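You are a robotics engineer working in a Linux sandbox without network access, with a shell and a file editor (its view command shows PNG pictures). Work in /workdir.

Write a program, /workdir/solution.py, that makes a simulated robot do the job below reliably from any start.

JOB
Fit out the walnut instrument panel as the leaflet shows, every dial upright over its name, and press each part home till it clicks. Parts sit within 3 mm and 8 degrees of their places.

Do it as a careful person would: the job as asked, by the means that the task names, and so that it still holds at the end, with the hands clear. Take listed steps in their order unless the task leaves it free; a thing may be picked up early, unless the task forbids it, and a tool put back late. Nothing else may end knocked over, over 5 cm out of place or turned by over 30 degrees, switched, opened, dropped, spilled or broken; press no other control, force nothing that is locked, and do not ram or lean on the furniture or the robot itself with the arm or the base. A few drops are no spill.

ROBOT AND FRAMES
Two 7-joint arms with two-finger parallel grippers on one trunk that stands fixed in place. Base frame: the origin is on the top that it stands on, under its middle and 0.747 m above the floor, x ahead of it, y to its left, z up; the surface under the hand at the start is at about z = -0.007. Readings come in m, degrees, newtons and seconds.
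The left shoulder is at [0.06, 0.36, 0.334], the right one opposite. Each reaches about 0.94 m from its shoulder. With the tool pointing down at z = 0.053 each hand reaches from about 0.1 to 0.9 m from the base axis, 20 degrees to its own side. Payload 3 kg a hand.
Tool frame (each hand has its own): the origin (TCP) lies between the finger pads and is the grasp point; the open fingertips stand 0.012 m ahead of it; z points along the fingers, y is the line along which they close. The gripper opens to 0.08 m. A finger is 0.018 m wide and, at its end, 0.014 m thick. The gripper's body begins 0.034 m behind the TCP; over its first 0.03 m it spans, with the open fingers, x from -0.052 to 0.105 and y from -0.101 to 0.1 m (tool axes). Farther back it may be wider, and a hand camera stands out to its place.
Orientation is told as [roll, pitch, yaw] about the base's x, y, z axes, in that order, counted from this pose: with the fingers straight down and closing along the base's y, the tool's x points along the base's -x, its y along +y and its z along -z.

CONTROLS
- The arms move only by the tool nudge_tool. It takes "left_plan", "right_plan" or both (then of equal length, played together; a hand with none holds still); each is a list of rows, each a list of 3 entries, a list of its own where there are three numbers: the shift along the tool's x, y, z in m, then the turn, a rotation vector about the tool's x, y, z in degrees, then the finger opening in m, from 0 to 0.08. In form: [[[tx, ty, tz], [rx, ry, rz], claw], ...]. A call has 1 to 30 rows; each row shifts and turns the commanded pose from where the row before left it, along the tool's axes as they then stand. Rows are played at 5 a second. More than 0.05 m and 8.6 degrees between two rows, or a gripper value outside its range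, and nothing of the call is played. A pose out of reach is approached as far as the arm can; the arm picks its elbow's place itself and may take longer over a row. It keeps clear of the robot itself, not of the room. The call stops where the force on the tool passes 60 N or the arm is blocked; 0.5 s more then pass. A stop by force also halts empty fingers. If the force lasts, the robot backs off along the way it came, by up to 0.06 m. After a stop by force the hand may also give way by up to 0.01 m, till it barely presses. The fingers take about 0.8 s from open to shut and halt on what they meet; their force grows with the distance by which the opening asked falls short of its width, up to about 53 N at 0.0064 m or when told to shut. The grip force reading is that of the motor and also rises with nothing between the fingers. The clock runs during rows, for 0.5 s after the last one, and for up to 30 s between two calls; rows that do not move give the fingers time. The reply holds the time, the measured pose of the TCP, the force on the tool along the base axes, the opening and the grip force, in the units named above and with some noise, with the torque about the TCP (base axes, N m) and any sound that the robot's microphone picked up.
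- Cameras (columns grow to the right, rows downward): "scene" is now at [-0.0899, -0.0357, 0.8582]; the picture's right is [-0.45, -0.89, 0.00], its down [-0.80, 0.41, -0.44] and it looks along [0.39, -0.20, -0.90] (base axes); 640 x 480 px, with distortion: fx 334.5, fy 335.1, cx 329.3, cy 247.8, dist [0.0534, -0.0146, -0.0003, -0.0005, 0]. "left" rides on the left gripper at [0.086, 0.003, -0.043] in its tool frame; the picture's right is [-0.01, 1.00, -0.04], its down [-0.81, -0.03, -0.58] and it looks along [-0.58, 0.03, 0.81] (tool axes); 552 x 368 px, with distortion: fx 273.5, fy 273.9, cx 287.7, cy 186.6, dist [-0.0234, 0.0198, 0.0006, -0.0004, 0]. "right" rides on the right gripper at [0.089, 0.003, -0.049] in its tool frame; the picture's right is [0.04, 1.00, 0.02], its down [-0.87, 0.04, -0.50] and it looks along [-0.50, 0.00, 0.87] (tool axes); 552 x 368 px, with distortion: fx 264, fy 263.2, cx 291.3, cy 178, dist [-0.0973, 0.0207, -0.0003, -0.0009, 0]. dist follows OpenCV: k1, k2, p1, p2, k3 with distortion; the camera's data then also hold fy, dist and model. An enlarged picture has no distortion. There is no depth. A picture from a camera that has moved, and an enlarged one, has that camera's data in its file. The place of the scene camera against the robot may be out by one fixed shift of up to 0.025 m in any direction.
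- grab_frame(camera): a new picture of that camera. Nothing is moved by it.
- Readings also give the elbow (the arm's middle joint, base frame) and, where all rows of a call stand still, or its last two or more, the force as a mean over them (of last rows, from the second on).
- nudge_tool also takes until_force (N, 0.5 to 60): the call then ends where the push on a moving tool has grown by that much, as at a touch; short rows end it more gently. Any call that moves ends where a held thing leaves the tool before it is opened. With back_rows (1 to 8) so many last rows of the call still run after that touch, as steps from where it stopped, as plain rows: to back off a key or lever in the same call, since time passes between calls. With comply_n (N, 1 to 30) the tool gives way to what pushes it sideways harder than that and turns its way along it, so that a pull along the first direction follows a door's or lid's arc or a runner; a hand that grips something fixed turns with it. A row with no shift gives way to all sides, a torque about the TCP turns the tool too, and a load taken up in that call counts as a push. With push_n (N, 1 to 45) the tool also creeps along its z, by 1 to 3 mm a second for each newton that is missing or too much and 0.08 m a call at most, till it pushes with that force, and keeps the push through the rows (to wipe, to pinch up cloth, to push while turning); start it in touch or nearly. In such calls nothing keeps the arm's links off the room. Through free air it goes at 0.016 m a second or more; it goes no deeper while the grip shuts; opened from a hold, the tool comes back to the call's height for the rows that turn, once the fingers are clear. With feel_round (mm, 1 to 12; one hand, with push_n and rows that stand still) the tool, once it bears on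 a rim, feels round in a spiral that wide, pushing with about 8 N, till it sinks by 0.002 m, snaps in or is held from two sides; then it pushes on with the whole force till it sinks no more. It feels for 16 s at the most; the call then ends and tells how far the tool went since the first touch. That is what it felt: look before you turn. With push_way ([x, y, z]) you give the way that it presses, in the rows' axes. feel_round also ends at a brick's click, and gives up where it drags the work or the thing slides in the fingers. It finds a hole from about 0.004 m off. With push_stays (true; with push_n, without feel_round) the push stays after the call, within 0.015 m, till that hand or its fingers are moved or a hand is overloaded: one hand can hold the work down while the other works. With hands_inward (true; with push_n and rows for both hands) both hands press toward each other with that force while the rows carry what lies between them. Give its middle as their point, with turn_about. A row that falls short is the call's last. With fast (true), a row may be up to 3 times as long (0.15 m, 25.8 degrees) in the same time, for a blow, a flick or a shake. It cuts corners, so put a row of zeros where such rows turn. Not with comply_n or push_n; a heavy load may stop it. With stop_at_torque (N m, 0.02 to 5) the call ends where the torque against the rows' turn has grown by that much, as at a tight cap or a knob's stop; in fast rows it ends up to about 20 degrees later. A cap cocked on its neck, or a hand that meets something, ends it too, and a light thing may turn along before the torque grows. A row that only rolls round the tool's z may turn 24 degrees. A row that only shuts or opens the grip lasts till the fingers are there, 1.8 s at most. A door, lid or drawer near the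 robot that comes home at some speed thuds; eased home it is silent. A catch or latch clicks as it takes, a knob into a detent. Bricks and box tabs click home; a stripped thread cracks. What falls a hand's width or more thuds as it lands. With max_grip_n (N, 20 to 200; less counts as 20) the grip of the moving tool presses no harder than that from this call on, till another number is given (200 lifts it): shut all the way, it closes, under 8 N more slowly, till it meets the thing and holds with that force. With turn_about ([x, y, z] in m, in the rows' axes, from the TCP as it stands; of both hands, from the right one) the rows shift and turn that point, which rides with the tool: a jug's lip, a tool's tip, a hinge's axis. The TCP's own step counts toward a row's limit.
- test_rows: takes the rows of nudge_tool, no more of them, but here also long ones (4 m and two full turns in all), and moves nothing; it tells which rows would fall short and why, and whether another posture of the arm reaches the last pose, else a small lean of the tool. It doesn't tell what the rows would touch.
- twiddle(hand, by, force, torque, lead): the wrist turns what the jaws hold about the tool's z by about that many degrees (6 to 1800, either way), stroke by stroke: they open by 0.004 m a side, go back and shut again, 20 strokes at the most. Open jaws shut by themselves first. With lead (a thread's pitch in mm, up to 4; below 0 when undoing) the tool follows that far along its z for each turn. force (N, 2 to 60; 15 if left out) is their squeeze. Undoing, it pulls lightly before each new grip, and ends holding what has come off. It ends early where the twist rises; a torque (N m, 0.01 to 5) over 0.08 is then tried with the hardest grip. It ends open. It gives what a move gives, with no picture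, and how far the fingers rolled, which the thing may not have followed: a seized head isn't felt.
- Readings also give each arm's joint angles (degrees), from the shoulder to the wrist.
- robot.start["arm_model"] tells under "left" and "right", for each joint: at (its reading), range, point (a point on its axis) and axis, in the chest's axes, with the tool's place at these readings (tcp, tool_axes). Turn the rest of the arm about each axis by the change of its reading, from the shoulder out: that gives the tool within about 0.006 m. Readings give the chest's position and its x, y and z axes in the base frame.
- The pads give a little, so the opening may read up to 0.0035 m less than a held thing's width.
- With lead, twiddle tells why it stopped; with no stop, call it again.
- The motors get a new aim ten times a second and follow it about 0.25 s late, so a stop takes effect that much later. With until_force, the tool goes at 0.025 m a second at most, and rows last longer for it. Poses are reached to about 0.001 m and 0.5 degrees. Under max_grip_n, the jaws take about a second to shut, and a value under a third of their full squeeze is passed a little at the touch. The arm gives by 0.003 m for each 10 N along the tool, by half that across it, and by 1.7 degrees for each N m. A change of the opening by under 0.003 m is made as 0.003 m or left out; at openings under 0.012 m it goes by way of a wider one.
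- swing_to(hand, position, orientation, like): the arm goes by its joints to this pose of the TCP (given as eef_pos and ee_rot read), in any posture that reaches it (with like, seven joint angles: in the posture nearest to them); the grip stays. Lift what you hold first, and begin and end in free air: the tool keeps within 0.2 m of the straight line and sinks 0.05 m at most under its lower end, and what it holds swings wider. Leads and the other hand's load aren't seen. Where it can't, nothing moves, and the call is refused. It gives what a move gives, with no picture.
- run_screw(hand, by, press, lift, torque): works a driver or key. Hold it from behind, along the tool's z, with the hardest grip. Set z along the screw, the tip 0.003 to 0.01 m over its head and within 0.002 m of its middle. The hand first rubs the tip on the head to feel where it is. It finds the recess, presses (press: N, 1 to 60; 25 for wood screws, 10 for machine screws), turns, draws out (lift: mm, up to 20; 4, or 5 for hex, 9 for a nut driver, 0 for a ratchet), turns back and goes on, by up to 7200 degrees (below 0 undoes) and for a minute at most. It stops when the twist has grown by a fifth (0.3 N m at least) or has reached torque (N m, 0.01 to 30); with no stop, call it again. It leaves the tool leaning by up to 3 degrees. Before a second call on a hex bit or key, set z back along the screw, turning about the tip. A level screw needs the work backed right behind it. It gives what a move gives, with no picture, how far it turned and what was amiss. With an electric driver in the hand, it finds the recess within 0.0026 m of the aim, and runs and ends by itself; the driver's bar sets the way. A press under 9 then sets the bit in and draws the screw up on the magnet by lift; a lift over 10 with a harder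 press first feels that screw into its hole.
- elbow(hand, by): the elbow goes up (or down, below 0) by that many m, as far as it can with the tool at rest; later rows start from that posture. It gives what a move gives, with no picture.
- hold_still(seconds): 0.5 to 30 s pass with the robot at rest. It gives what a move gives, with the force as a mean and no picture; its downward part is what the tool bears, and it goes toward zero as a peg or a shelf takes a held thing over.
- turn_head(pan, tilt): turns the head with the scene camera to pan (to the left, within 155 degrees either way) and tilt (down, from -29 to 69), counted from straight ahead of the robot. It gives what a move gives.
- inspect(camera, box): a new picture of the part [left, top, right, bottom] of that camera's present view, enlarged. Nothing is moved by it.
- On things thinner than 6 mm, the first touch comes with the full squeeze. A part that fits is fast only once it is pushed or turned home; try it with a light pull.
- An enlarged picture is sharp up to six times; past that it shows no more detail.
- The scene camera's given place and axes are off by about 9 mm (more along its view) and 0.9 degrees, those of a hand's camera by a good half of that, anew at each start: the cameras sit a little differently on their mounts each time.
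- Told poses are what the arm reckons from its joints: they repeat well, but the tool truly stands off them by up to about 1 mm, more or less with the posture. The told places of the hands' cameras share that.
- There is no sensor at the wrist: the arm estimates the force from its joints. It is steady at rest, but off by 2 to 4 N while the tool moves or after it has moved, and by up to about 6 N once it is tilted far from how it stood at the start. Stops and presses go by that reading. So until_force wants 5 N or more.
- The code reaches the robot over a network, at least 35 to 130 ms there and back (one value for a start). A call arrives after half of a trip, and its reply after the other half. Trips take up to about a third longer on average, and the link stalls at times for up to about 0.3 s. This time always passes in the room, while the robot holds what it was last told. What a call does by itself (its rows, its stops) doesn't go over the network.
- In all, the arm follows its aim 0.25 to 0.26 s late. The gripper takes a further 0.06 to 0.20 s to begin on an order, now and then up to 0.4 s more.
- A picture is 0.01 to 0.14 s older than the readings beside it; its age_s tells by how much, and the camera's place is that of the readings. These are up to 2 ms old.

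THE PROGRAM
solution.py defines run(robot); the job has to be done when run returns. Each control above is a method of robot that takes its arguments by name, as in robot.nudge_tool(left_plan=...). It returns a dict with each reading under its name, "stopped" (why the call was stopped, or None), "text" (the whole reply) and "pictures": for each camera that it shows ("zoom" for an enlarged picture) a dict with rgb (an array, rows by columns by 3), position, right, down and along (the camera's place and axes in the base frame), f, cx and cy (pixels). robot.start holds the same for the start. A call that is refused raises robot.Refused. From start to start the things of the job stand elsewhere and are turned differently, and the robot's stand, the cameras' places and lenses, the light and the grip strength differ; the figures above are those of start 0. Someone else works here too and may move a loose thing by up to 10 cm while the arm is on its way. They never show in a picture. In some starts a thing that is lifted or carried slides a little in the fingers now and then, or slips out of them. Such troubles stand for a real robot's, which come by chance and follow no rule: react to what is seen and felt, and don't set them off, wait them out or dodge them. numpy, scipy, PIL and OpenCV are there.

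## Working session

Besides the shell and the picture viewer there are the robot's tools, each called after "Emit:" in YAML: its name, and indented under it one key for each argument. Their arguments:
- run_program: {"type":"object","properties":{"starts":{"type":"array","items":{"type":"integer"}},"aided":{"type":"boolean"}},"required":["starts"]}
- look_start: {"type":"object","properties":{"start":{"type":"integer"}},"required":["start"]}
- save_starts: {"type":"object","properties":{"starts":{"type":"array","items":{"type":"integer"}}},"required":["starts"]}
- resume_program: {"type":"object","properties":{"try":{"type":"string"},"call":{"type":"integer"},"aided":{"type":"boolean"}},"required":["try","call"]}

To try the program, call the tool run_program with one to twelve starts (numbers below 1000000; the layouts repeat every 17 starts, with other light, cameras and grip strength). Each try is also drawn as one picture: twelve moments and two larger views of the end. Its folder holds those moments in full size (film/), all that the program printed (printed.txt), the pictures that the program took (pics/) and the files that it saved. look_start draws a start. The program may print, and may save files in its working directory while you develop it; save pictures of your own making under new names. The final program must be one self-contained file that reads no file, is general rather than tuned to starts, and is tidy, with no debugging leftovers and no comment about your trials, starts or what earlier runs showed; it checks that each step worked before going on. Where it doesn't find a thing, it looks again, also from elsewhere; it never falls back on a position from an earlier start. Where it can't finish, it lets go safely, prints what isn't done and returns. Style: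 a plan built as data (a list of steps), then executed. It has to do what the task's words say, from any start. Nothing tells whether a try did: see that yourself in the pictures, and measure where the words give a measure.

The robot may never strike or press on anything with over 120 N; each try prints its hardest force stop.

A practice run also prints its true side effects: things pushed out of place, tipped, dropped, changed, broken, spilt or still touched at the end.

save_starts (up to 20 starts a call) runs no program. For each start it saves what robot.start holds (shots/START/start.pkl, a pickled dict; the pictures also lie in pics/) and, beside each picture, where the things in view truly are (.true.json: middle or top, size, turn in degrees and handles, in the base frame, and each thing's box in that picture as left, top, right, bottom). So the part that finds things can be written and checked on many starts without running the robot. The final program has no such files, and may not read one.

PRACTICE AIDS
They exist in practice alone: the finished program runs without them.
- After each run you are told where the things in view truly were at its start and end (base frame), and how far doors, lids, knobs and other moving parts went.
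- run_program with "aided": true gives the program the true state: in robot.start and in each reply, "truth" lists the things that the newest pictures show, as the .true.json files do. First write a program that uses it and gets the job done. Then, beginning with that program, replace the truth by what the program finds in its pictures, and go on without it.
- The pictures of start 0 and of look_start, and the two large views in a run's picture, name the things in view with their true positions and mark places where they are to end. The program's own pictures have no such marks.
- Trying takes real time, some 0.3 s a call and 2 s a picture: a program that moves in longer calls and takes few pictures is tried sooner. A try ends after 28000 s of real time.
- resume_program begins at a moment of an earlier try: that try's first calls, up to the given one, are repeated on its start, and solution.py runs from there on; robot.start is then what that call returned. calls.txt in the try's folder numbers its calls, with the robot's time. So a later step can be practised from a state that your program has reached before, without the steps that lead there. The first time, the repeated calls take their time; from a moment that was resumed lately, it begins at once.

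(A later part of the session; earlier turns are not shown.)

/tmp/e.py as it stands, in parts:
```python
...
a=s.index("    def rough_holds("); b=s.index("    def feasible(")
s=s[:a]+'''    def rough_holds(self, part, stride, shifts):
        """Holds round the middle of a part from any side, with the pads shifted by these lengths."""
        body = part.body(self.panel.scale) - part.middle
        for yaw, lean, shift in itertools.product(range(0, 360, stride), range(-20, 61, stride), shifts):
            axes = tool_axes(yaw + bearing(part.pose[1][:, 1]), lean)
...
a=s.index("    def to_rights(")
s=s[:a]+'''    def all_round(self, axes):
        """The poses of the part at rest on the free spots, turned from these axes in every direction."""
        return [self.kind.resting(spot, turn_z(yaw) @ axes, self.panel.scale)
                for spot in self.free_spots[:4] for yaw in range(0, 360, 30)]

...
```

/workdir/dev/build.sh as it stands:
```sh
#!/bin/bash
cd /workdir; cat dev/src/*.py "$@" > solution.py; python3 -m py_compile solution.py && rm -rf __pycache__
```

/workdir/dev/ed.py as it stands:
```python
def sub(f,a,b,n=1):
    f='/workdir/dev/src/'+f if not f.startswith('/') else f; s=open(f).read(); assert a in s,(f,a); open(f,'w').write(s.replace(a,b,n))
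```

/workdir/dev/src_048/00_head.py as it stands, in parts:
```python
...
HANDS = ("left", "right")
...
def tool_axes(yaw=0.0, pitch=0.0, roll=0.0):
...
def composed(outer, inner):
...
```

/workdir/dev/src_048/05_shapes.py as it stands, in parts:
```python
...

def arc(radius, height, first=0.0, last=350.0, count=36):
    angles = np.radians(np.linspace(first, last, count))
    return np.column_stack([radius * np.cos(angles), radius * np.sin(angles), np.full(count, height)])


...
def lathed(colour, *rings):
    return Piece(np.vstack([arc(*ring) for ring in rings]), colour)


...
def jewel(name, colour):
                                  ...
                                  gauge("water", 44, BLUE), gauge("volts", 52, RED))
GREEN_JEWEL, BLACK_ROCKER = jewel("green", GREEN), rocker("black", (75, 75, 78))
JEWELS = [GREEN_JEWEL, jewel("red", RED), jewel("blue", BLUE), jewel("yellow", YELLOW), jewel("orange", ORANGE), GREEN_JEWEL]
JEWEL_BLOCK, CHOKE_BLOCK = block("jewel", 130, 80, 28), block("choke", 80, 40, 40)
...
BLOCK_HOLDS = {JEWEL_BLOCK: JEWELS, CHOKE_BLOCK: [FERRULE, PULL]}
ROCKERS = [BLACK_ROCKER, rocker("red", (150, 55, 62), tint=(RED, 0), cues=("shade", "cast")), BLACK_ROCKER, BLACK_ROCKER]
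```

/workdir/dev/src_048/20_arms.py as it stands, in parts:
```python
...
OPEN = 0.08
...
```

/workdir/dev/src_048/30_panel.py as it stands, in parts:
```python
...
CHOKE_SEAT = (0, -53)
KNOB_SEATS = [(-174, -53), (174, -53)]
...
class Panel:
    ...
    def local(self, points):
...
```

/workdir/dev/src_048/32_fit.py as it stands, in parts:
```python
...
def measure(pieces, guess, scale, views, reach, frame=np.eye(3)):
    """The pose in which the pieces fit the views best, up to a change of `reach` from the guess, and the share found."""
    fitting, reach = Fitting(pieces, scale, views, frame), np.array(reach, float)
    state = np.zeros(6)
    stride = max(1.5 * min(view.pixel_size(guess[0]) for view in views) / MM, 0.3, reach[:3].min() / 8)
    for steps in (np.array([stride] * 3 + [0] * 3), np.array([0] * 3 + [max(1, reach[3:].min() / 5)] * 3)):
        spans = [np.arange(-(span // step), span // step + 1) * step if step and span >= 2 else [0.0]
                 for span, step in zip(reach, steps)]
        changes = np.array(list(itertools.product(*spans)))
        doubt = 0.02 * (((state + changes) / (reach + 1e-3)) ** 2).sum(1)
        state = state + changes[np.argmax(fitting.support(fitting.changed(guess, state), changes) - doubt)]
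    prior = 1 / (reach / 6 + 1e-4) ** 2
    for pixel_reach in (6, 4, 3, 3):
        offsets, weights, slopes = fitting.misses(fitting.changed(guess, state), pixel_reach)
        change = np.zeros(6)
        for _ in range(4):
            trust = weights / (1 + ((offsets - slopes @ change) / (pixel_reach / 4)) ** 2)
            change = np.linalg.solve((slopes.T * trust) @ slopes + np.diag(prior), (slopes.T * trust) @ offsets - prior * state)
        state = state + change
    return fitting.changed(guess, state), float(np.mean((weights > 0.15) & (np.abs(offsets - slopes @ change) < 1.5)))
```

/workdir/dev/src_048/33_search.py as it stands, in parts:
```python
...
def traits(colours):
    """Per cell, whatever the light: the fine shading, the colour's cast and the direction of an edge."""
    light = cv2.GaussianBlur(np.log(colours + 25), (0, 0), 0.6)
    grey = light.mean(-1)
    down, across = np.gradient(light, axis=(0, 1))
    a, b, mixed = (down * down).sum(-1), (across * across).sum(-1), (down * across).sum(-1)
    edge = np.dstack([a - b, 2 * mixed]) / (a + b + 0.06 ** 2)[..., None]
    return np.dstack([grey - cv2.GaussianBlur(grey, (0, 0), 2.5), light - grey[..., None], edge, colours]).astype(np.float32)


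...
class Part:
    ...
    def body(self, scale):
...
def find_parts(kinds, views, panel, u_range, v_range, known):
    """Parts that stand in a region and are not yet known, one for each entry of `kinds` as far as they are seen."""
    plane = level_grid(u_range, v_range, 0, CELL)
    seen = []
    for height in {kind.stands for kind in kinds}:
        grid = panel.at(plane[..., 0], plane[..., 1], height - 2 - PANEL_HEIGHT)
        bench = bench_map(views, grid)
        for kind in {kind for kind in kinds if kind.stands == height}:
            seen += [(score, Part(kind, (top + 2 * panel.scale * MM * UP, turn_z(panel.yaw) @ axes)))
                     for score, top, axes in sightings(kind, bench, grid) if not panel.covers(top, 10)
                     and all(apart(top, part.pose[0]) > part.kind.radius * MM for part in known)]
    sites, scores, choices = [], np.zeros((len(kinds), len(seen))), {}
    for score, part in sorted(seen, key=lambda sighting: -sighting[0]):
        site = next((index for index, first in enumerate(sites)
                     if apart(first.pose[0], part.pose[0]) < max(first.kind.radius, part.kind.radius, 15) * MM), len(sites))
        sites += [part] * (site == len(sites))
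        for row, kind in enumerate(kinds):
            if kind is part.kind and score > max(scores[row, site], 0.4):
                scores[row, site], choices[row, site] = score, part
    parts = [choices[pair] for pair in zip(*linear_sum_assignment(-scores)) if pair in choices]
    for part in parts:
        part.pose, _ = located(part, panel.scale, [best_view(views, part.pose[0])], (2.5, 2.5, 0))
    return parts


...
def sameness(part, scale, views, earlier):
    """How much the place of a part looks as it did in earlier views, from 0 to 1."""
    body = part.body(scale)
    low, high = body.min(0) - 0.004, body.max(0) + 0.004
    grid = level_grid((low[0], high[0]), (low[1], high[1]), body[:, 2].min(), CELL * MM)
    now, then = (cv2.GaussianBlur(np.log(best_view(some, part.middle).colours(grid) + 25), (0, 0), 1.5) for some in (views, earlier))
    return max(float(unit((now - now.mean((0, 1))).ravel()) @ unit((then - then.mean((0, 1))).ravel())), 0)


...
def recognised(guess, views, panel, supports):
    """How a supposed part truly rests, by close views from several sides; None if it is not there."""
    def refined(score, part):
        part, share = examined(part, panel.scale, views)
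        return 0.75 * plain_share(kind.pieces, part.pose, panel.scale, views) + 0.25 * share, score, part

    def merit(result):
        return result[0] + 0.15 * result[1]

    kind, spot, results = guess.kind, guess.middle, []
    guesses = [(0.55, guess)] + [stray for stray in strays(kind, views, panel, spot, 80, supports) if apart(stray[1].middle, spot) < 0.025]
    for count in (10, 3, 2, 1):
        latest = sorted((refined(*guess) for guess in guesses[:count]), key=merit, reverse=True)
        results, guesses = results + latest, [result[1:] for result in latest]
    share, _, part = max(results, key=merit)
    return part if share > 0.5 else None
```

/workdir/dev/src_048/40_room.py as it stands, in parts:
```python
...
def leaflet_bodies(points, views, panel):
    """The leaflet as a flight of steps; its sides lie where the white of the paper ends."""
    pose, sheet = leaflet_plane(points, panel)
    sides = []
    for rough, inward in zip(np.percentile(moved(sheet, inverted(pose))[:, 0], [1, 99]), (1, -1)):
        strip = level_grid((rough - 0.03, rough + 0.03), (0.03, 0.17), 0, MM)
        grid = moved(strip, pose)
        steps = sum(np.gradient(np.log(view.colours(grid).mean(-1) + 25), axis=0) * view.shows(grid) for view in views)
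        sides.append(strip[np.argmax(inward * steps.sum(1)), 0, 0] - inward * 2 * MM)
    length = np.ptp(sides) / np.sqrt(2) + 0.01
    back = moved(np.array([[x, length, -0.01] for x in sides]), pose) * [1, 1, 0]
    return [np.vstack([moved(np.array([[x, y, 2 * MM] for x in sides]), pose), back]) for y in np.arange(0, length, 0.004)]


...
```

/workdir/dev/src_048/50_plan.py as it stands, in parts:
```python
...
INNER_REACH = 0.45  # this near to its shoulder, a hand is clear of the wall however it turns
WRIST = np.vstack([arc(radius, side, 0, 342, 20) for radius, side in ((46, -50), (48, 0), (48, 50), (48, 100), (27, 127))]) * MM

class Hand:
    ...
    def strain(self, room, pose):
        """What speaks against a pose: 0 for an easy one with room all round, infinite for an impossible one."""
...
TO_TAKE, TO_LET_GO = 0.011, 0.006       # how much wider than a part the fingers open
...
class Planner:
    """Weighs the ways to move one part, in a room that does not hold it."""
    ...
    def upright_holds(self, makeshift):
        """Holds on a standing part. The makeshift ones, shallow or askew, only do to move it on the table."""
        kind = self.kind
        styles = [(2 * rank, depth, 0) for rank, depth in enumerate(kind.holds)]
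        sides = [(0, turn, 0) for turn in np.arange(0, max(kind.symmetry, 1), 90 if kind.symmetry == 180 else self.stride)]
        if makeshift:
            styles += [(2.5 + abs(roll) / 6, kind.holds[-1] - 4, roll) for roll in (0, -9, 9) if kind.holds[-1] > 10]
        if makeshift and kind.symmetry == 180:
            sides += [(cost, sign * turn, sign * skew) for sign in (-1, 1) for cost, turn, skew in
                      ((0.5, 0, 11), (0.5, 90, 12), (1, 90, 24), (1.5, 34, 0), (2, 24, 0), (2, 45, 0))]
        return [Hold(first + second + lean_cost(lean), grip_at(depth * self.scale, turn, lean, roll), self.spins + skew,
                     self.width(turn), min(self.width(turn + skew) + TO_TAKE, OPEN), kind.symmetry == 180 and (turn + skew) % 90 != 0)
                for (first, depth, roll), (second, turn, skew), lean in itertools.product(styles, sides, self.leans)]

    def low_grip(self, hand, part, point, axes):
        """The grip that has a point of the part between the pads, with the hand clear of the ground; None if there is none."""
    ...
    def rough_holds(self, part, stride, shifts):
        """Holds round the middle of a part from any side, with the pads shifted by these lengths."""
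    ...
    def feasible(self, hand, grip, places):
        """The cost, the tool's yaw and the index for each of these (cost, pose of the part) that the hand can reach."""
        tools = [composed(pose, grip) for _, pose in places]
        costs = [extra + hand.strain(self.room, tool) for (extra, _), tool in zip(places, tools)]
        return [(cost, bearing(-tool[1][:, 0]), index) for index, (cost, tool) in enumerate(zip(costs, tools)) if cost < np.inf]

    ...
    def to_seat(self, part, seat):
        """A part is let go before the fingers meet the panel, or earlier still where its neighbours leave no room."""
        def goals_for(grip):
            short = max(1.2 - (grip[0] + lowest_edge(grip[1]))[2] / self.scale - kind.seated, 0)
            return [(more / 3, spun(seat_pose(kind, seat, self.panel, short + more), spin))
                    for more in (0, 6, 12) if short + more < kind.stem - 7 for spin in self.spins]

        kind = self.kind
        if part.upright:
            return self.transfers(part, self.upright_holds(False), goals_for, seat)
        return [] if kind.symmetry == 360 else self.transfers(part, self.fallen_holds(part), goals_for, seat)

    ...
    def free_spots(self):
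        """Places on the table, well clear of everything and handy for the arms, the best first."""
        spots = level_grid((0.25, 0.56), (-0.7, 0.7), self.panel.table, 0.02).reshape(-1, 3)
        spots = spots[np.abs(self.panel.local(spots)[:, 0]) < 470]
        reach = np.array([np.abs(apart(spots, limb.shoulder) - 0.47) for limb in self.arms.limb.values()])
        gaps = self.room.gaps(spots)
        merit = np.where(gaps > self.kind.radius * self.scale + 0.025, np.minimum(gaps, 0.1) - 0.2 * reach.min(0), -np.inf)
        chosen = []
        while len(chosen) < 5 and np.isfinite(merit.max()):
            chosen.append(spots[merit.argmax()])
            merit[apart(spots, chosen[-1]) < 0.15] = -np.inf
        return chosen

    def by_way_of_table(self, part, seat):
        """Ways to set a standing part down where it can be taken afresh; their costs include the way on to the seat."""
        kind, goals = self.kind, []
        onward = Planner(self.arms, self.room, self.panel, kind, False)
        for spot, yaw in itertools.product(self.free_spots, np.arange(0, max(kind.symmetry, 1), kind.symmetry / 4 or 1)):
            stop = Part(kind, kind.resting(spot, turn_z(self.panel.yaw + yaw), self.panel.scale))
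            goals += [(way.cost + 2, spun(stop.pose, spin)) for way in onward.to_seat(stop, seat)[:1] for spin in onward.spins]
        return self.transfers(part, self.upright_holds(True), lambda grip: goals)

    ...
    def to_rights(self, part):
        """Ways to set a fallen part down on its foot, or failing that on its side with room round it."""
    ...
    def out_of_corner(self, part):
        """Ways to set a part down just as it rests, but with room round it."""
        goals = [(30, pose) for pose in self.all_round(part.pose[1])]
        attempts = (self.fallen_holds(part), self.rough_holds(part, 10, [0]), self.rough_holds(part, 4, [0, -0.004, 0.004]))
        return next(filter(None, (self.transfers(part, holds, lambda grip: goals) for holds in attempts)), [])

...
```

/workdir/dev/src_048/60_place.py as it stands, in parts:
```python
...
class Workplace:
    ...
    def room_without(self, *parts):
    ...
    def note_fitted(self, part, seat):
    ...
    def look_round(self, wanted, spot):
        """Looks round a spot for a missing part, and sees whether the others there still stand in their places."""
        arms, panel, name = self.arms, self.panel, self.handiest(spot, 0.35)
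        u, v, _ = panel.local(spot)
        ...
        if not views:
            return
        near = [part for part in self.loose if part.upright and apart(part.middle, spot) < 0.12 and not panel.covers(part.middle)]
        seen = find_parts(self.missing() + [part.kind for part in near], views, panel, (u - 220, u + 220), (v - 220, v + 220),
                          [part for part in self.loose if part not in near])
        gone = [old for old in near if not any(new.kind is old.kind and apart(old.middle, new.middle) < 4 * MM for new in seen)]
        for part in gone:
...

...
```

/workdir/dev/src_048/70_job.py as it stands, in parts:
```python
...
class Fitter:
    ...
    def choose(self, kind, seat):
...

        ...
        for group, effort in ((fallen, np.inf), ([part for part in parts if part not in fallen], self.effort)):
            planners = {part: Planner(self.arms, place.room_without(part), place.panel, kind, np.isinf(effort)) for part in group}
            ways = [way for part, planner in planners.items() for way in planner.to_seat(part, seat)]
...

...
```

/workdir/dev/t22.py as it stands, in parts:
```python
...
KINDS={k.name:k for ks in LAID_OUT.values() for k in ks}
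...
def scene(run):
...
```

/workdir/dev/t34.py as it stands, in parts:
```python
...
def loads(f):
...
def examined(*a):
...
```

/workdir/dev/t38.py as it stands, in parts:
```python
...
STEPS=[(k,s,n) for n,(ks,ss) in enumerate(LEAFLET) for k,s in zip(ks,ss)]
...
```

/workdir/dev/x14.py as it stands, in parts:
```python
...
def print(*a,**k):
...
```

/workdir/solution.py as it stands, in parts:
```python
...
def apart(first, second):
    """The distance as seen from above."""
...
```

```bash
cd /workdir && python3 dev/t34.py 051_start75 19 38 | cut -c1-100; cat > dev/t40.py <<'EOF'
import sys; sys.argv=['']
exec(open('/workdir/dev/t38.py').read())
def cases():
    run='051_start75'; X=loads(f'runs/{run}/examined.pkl')
    for i,n,seat in ((19,15,CHOKE_SEAT),(38,18,KNOB_SEATS[1])):
        d,A,W=scene(run)
        for k,s,_ in STEPS[:n]: W.note_fitted(next(p for p in W.loose if p.kind is k),s)
        q=Part(KINDS[X[i]['kind']],X[i]['found']); W.loose=[p for p in W.loose if p.kind is not q.kind]+[q]; yield i,(run,A,W,q,seat)
if __name__=='__main__':
  for s,(run,A,W,q,seat) in cases():
    Pl=Planner(A,W.room_without(q),W.panel,q.kind,True); rng=np.random.default_rng(0); ok=[]; t0=time.time(); body=q.body(W.panel.scale); n=0
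    for nm,w in (('seat',Pl.to_seat(q,seat)),('rights',Pl.to_rights(q)),('corner',Pl.out_of_corner(q))): print(nm,len(w),[(x.hand[0],round(x.cost),x.hold.rough) for x in w[:8]])
    for _ in range(6000):
        yaw,lean,roll=rng.uniform([0,-35,-25],[360,62,25]); axes=tool_axes(yaw+W.panel.yaw,lean,roll)
        width=round(2*np.abs((body-q.middle)@axes[:,1]).max(),3)
        if width+TO_LET_GO>OPEN: continue
        dx=rng.uniform(-.005,.005)
        g=Pl.low_grip(Pl.hand('left',width+TO_LET_GO),q,q.middle+dx*axes[:,0],axes)
        if g:
            n+=1
            for h in HANDS:
                c=Pl.hand(h,width+TO_LET_GO).strain(Pl.room,composed(q.pose,g))
                if c<np.inf: ok.append((abs(roll),h[0],int(yaw),int(lean),int(roll),int(dx*1000),int(c)))
    print(s,q.kind.name,W.panel.local(q.middle).round(),n,len(ok),[o[1:] for o in sorted(ok)[:6]],'%.0fs'%(time.time()-t0),flush=True)
EOF
python3 dev/t40.py
```

```text
19 choke ferrule FOUND 0.84/77/-81/x 0.84/77/-81/x 0.83/77/-81/x 0.20/77/106/x 0.26/76/164/x 0.25/78
38 knob FOUND 0.27/180/108/x 0.74/84/-42/x 0.26/180/146/x 0.59/95/138/x 0.25/89/-126/x 0.26/91/53/x 
seat 0 []
rights 0 []
corner 6 [('r', 46, True), ('r', 46, True), ('r', 46, True), ('r', 47, True), ('r', 47, True), ('r', 47, True)]
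19 choke ferrule [-270.  -23.  -60.] 126 5 [('r', 166, 25, 4, -4, 9), ('r', 178, 27, 4, -4, 12), ('r', 178, 27, 6, 0, 9), ('r', 175, 24, 7, 1, 9), ('l', 162, 54, 8, 4, 6)] 3s
seat 0 []
rights 0 []
corner 0 []
38 knob [165. 174. -57.] 0 0 [] 3s
```

View /workdir/v/a.png

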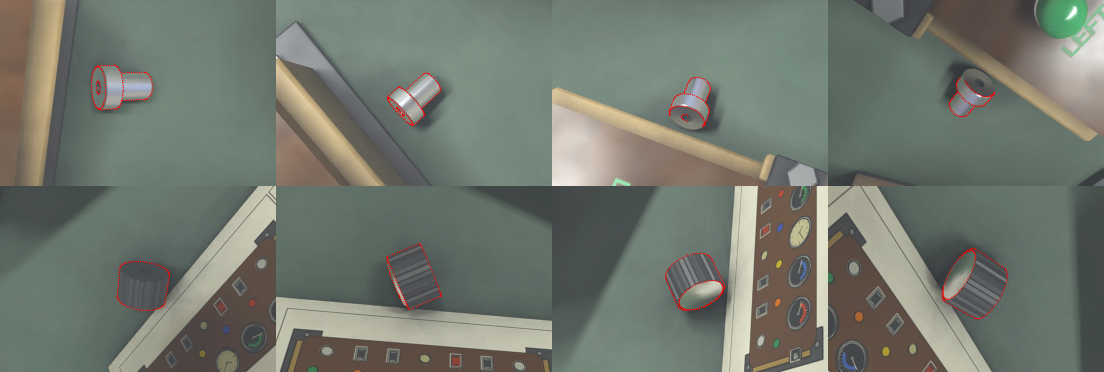

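```bash
cd /workdir && for d in runs/03[2-7]_* runs/04[1-6]_* runs/049_* runs/050_*; do [ -f $d/log.txt ] || continue; grep -q DROPPED $d/log.txt && continue; echo -n "${d#runs/} "; awk '/^==/{k=$2" "$3} /left the tool/ && /^   [0-9]/ {printf "\n    %s: %s %s %s %s", k,$1,$4,$5,$6; w=1} /slipped out/{printf "\n    %s slipped", k; w=1} w && /FOUND/{s=$0; sub(/.*examine/,"",s); printf "  =>%s", substr(s,1,52); w=0} END{print ""}' $d/log.txt; done | awk '/^0/{n++; h=$0; p=0; next} {if(!p){print h; p=1} print} END{print n, "runs"}'
```

```text
032_start18 
    oil gauge: 192.6 [435.8 92.6 104.4]
032_start25 
    oil gauge: 189.1 [437.5 105.0 129.6]
041_start46 
    water gauge: 272.0 [558.9 428.1 117.8]  => water gauge [557 428 20] 0 -> FOUND 0 0.65/0 0.65/0
    fuel gauge: 429.5 [306.8 283.1 134.1]  => fuel gauge [337 326 25] 84 -> FOUND 80 0.59/80 0.48
041_start50 
    water gauge: 289.9 [373.3 124.6 106.4]  => water gauge [374 166 22] 0 -> FOUND 0 0.72/0 0.72/0
043_start51 
    black rocker: 805.0 [325.7 -554.4 59.1]  => black rocker [309 -574 11] 0 -> FOUND 0 0.67/0 0.67
043_start52 
    fuel gauge: 175.6 [332.1 169.4 90.9]  => fuel gauge [337 166 11] 0 -> FOUND 0 0.63/0 0.63/0 
043_start56 
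    choke ferrule: 749.9 [240.5 80.3 131.4]  => choke ferrule [219 120 8] 77 -> FOUND 78 0.80/78 0.
043_start58 
    oil gauge: 207.3 [581.2 354.6 123.4]  => oil gauge [586 355 17] 0 -> FOUND 0 0.57/0 0.57/0 0
    oil gauge: 274.0 [582.6 353.9 130.9]  => oil gauge [571 367 17] 0 -> FOUND 0 0.58/0 0.58/0 0
045_start55 
    black rocker: 615.1 [427.9 -155.7 117.0]  => red rocker [339 -176 18] 0 -> FOUND 0 0.72/0 0.72/0
050_start64 
    black rocker: 736.7 [543.4 -455.0 30.3]  => black rocker [250 180 7] 0 -> FOUND 0 0.80/0 0.80/0
45 runs
```

```bash
cd /workdir; dev/build.sh; python3 -m pyflakes solution.py 2>&1 | head -3; python3 -m black --version 2>&1 | head -1; awk 'length($0)>120{n++} END{print n}' solution.py; cd dev/src; grep -nE '.{121,}' *.py | awk -F: '{printf "%s:%s ", $1,$2}'; echo; cd ../..; python3 - <<'EOF'
import ast,re,collections
src=open('solution.py').read(); t=ast.parse(src)
names=collections.Counter(re.findall(r'[A-Za-z_]\w*',src))
defs=set()
for n in ast.walk(t):
    if isinstance(n,(ast.FunctionDef,ast.ClassDef)): defs.add(n.name)
    if isinstance(n,ast.Name) and isinstance(n.ctx,ast.Store): defs.add(n.id)
    if isinstance(n,ast.Attribute) and isinstance(n.ctx,ast.Store): defs.add(n.attr)
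    if isinstance(n,ast.alias): defs.add(n.asname or n.name)
loads={n.id for n in ast.walk(t) if isinstance(n,ast.Name) and isinstance(n.ctx,ast.Load)}|{n.attr for n in ast.walk(t) if isinstance(n,ast.Attribute) and isinstance(n.ctx,ast.Load)}
print('never read:',sorted(defs-loads))
for f in ast.walk(t):
    if isinstance(f,ast.FunctionDef):
        st={n.id for n in ast.walk(f) if isinstance(n,ast.Name) and isinstance(n.ctx,ast.Store)}|{a.arg for a in f.args.args}
        ld={n.id for n in ast.walk(f) if isinstance(n,ast.Name) and isinstance(n.ctx,ast.Load)}
        if st-ld-{'_'}: print(f.name,st-ld-{'_'})
EOF
```

```text
python3.13: No module named pyflakes
python3.13: No module named black
50
05_shapes.py:137 05_shapes.py:139 05_shapes.py:146 05_shapes.py:150 20_arms.py:60 20_arms.py:125 32_fit.py:5 32_fit.py:98 32_fit.py:114 33_search.py:21 33_search.py:29 33_search.py:41 33_search.py:52 33_search.py:159 33_search.py:193 33_search.py:216 33_search.py:231 35_stereo.py:31 40_room.py:54 40_room.py:85 40_room.py:89 50_plan.py:11 50_plan.py:69 50_plan.py:159 50_plan.py:166 50_plan.py:170 50_plan.py:190 50_plan.py:208 50_plan.py:220 50_plan.py:247 50_plan.py:258 50_plan.py:260 50_plan.py:293 60_place.py:54 60_place.py:134 60_place.py:171 60_place.py:189 60_place.py:199 60_place.py:214 60_place.py:217 60_place.py:228 60_place.py:229 60_place.py:231 60_place.py:236 60_place.py:237 70_job.py:46 70_job.py:139 70_job.py:159 70_job.py:222 70_job.py:265 
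never read: ['_', 'run']
```

```bash
cd /workdir && rm -rf dev/src_051 && cp -r dev/src dev/src_051 && cp solution.py /tmp/before.py && cat dev/ed.py && python3 - <<'EOF'
import re
def brk(file,line,*cuts):
    """Break a line before each marker; indent = column of anchor text (or an int)."""
    p='dev/src/'+file; L=open(p).read().split('\n'); s=L[line-1]; out=[]
    for marker,anchor in cuts:
        i=s.rindex(marker); ind=anchor if isinstance(anchor,int) else (s if anchor in s[:i] else L[line-1]).index(anchor)
        out.append(s[:i].rstrip()); s=' '*ind+s[i:]
    L[line-1:line]=out+[s]; open(p,'w').write('\n'.join(L))
# bottom-up within each file
brk('05_shapes.py',150,('BLACK_ROCKER, BLACK_ROCKER]','BLACK_ROCKER'))
brk('05_shapes.py',146,('jewel("orange"','GREEN_JEWEL'))
brk('32_fit.py',114,('(slopes.T * trust) @ offsets','(slopes.T'))
brk('32_fit.py',98,('np.array([0] * 3 +','np.array([stride]'))
brk('33_search.py',231,('if apart(stray','stray for'))
brk('33_search.py',193,('for some in','cv2.Gauss'))
brk('33_search.py',159,('len(sites))',20))
brk('40_room.py',54,('for y in np.arange','np.vstack'))
brk('50_plan.py',293,('self.rough_holds(part, 4','self.fallen_holds'))
brk('50_plan.py',260,('for way in onward','(way.cost'))
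brk('50_plan.py',170,('kind.symmetry == 180 and','self.width(turn),'))
brk('50_plan.py',11,('for radius, side','arc(radius'))
brk('60_place.py',228,('if part.upright','part for part'))
brk('60_place.py',231,('if not any(','old for old'))
brk('60_place.py',217,('for part in','apart(spot'))
brk('70_job.py',222,('for part in group','part: Planner'))
brk('50_plan.py',208,('for index, (cost','(cost, bearing'))
EOF
dev/build.sh; python3 - <<'EOF'
import ast
print(ast.dump(ast.parse(open('/tmp/before.py').read()))==ast.dump(ast.parse(open('/workdir/solution.py').read())))
EOF
cd dev/src; grep -nE '.{121,}' *.py | cut -c1-190
```

```text
def sub(f,a,b,n=1):
    f='/workdir/dev/src/'+f if not f.startswith('/') else f; s=open(f).read(); assert a in s,(f,a); open(f,'w').write(s.replace(a,b,n))
True
05_shapes.py:137:                                 lathed(CHROME, (11, -8.8), (11, -0.4)), lathed(CHROME, (10.5, 0)), lathed(BLACK, (3.25, 0))],
05_shapes.py:139:PULL = Kind("choke pull", [lathed(CHROME, (3, -16), (3, -47), (2, -48)), lathed(CREAM, (7, -16), (11, -11), (11, -2.5), (9, -0.3)),
20_arms.py:60:                pose = np.array([np.interp(mark, marks, column) for column in points.T]), Slerp(marks, turns)(mark).as_matrix()
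20_arms.py:125:        self.reading = self.robot.swing_to(hand=hand, position=pose[0].tolist(), orientation=tool_angles(pose[1])[::-1].tolist(),
32_fit.py:5:    return np.arange(len(pixels)) if piece.flat else cv2.convexHull(pixels.astype(np.float32), returnPoints=False).ravel()
32_fit.py:98:    """The pose in which the pieces fit the views best, up to a change of `reach` from the guess, and the share found."""
33_search.py:21:    return np.dstack([grey - cv2.GaussianBlur(grey, (0, 0), 2.5), light - grey[..., None], edge, colours]).astype(np.float32)
33_search.py:29:    half = (np.abs(cells(kind.points)).max(0) if 0 <= axes[2, 2] < 1 else np.full(2, np.hypot(*cells(kind.points).T).max())).astype(int) + 3
33_search.py:41:        return unit((light - ndimage.gaussian_filter1d(light, 60, axis=1, mode="wrap")).reshape(-1)).reshape(light.shape)
33_search.py:52:    small = cv2.resize(painted(kind, axes, ground), None, fx=0.25, fy=0.25, interpolation=cv2.INTER_AREA).astype(np.float32)
33_search.py:159:                     if apart(first.pose[0], part.pose[0]) < max(first.kind.radius, part.kind.radius, 15) * MM), len(sites))
33_search.py:193:    now, then = (cv2.GaussianBlur(np.log(best_view(some, part.middle).colours(grid) + 25), (0, 0), 1.5) for some in (views, earlier))
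33_search.py:216:                found += [(float(best[peak]), Part(kind, kind.resting(floor[peak], turn_z(panel.yaw) @ group[turn[peak]], panel.scale)))
33_search.py:231:    guesses = [(0.55, guess)] + [stray for stray in strays(kind, views, panel, spot, 80, supports) if apart(stray[1].middle, spot) < 0.025]
35_stereo.py:31:        shown = ndimage.binary_erosion(other.past_fingers(other.rays(pixel_grid(other))), iterations=5).astype(np.float32)
40_room.py:54:    return [np.vstack([moved(np.array([[x, y, 2 * MM] for x in sides]), pose), back]) for y in np.arange(0, length, 0.004)]
40_room.py:85:        return np.ravel_multi_index(np.round((points[:, :2] - self.CORNER) / self.SPACING).astype(int).T, self.SHAPE, mode="clip")
40_room.py:89:        return cv2.distanceTransform(self.bare.astype(np.uint8), cv2.DIST_L2, 5).ravel()[self.cells(points)] * self.SPACING
50_plan.py:11:WRIST = np.vstack([arc(radius, side, 0, 342, 20) for radius, side in ((46, -50), (48, 0), (48, 50), (48, 100), (27, 127))]) * MM
50_plan.py:69:            return arched(poses, [room.lift(sweep) for sweep in sweeps]), any(room.walled(sweep).any() for sweep in sweeps)
50_plan.py:159:        sides = [(0, turn, 0) for turn in np.arange(0, max(kind.symmetry, 1), 90 if kind.symmetry == 180 else self.stride)]
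50_plan.py:166:                     self.width(turn), min(self.width(turn + skew) + TO_TAKE, OPEN), kind.symmetry == 180 and (turn + skew) % 90 != 0)
50_plan.py:170:        """The grip that has a point of the part between the pads, with the hand clear of the ground; None if there is none."""
50_plan.py:190:                    best[level, lean, name] = cost, Hold(extra + lean_cost(lean_of(axes)) / 3, grip, np.zeros(1), width, hand.opening)
50_plan.py:208:        return [(cost, bearing(-tool[1][:, 0]), index) for index, (cost, tool) in enumerate(zip(costs, tools)) if cost < np.inf]
50_plan.py:220:            pairs = sorted((first + second + (abs(wrap(here - now)) + abs(wrap(there - here))) / 250, (here, there), pick, goal)
50_plan.py:247:        merit = np.where(gaps > self.kind.radius * self.scale + 0.025, np.minimum(gaps, 0.1) - 0.2 * reach.min(0), -np.inf)
50_plan.py:258:        for spot, yaw in itertools.product(self.free_spots, np.arange(0, max(kind.symmetry, 1), kind.symmetry / 4 or 1)):
50_plan.py:260:            goals += [(way.cost + 2, spun(stop.pose, spin)) for way in onward.to_seat(stop, seat)[:1] for spin in onward.spins]
50_plan.py:293:        attempts = (self.fallen_holds(part), self.rough_holds(part, 10, [0]), self.rough_holds(part, 4, [0, -0.004, 0.004]))
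60_place.py:54:            there = arms.move(name, *hand.route(self.room, arms.aim[name], pose), step=0.025 if load else 0.045, settle=settle)
60_place.py:134:                yield self.arms.enlarged(name, panel.at(*(corners(120 + 310 * distance, 400 * distance + 30, 0, -15) + [u, 0, 0]).T))
60_place.py:171:        self.fixtures = shoulder_bodies(self.arms.limb.values()) + panel_bodies(panel) + leaflet_bodies(points, views, panel)
60_place.py:189:        return sorted((self.panel.at(u, v) for u in (-340, 0, 340) for v in (-100, 230)), key=lambda other: apart(other, spot))
60_place.py:199:        self.lost[part.kind], self.leads[part.kind], self.ruled_out[part.kind] = part, [spot, spot, *self.quarters(spot)], []
60_place.py:214:        return min(HANDS, key=lambda name: abs(apart(spot, self.arms.limb[name].shoulder) - reach) - 0.03 * (name == self.working))
60_place.py:217:        return any(apart(spot, part.middle) < (part.kind.radius + 2) * MM for part in (*self.loose, *self.fitted.values()))
60_place.py:228:        near = [part for part in self.loose if part.upright and apart(part.middle, spot) < 0.12 and not panel.covers(part.middle)]
60_place.py:229:        seen = find_parts(self.missing() + [part.kind for part in near], views, panel, (u - 220, u + 220), (v - 220, v + 220),
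60_place.py:231:        gone = [old for old in near if not any(new.kind is old.kind and apart(old.middle, new.middle) < 4 * MM for new in seen)]
60_place.py:236:            guesses = itertools.chain([part for part in gone + seen if part.kind is kind], self.suspects(kind, views, spot))
60_place.py:237:            guesses = (guess for guess in guesses if not self.taken(guess.middle) and all(apart(guess.middle, old) > 0.015 for old in tried))
70_job.py:46:        return map(unhindered, (self.steep_over(grasp, top), raised(grasp, max(top[2] + 0.02, self.panel.table + 0.05) - tips)))
70_job.py:139:        return self.arms.squeezes(self.name) and (width > 4 * MM if self.hold.rough else abs(width - self.hold.width) < 2.5 * MM)
70_job.py:159:            pose, agreement = located(Part(kind, resting), self.panel.scale, [self.look_at(kind.head, resting)], (1, 1, 8))
70_job.py:222:            planners = {part: Planner(self.arms, place.room_without(part), place.panel, kind, np.isinf(effort)) for part in group}
70_job.py:265:        """Presses a part home that was let go in its seat; tells whether it lay there. If not, it is looked for afresh."""Traceback (most recent call last):
  File "<stdin>", line 13, in <module>
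  File "<stdin>", line 6, in brk
ValueError: substring not found
```

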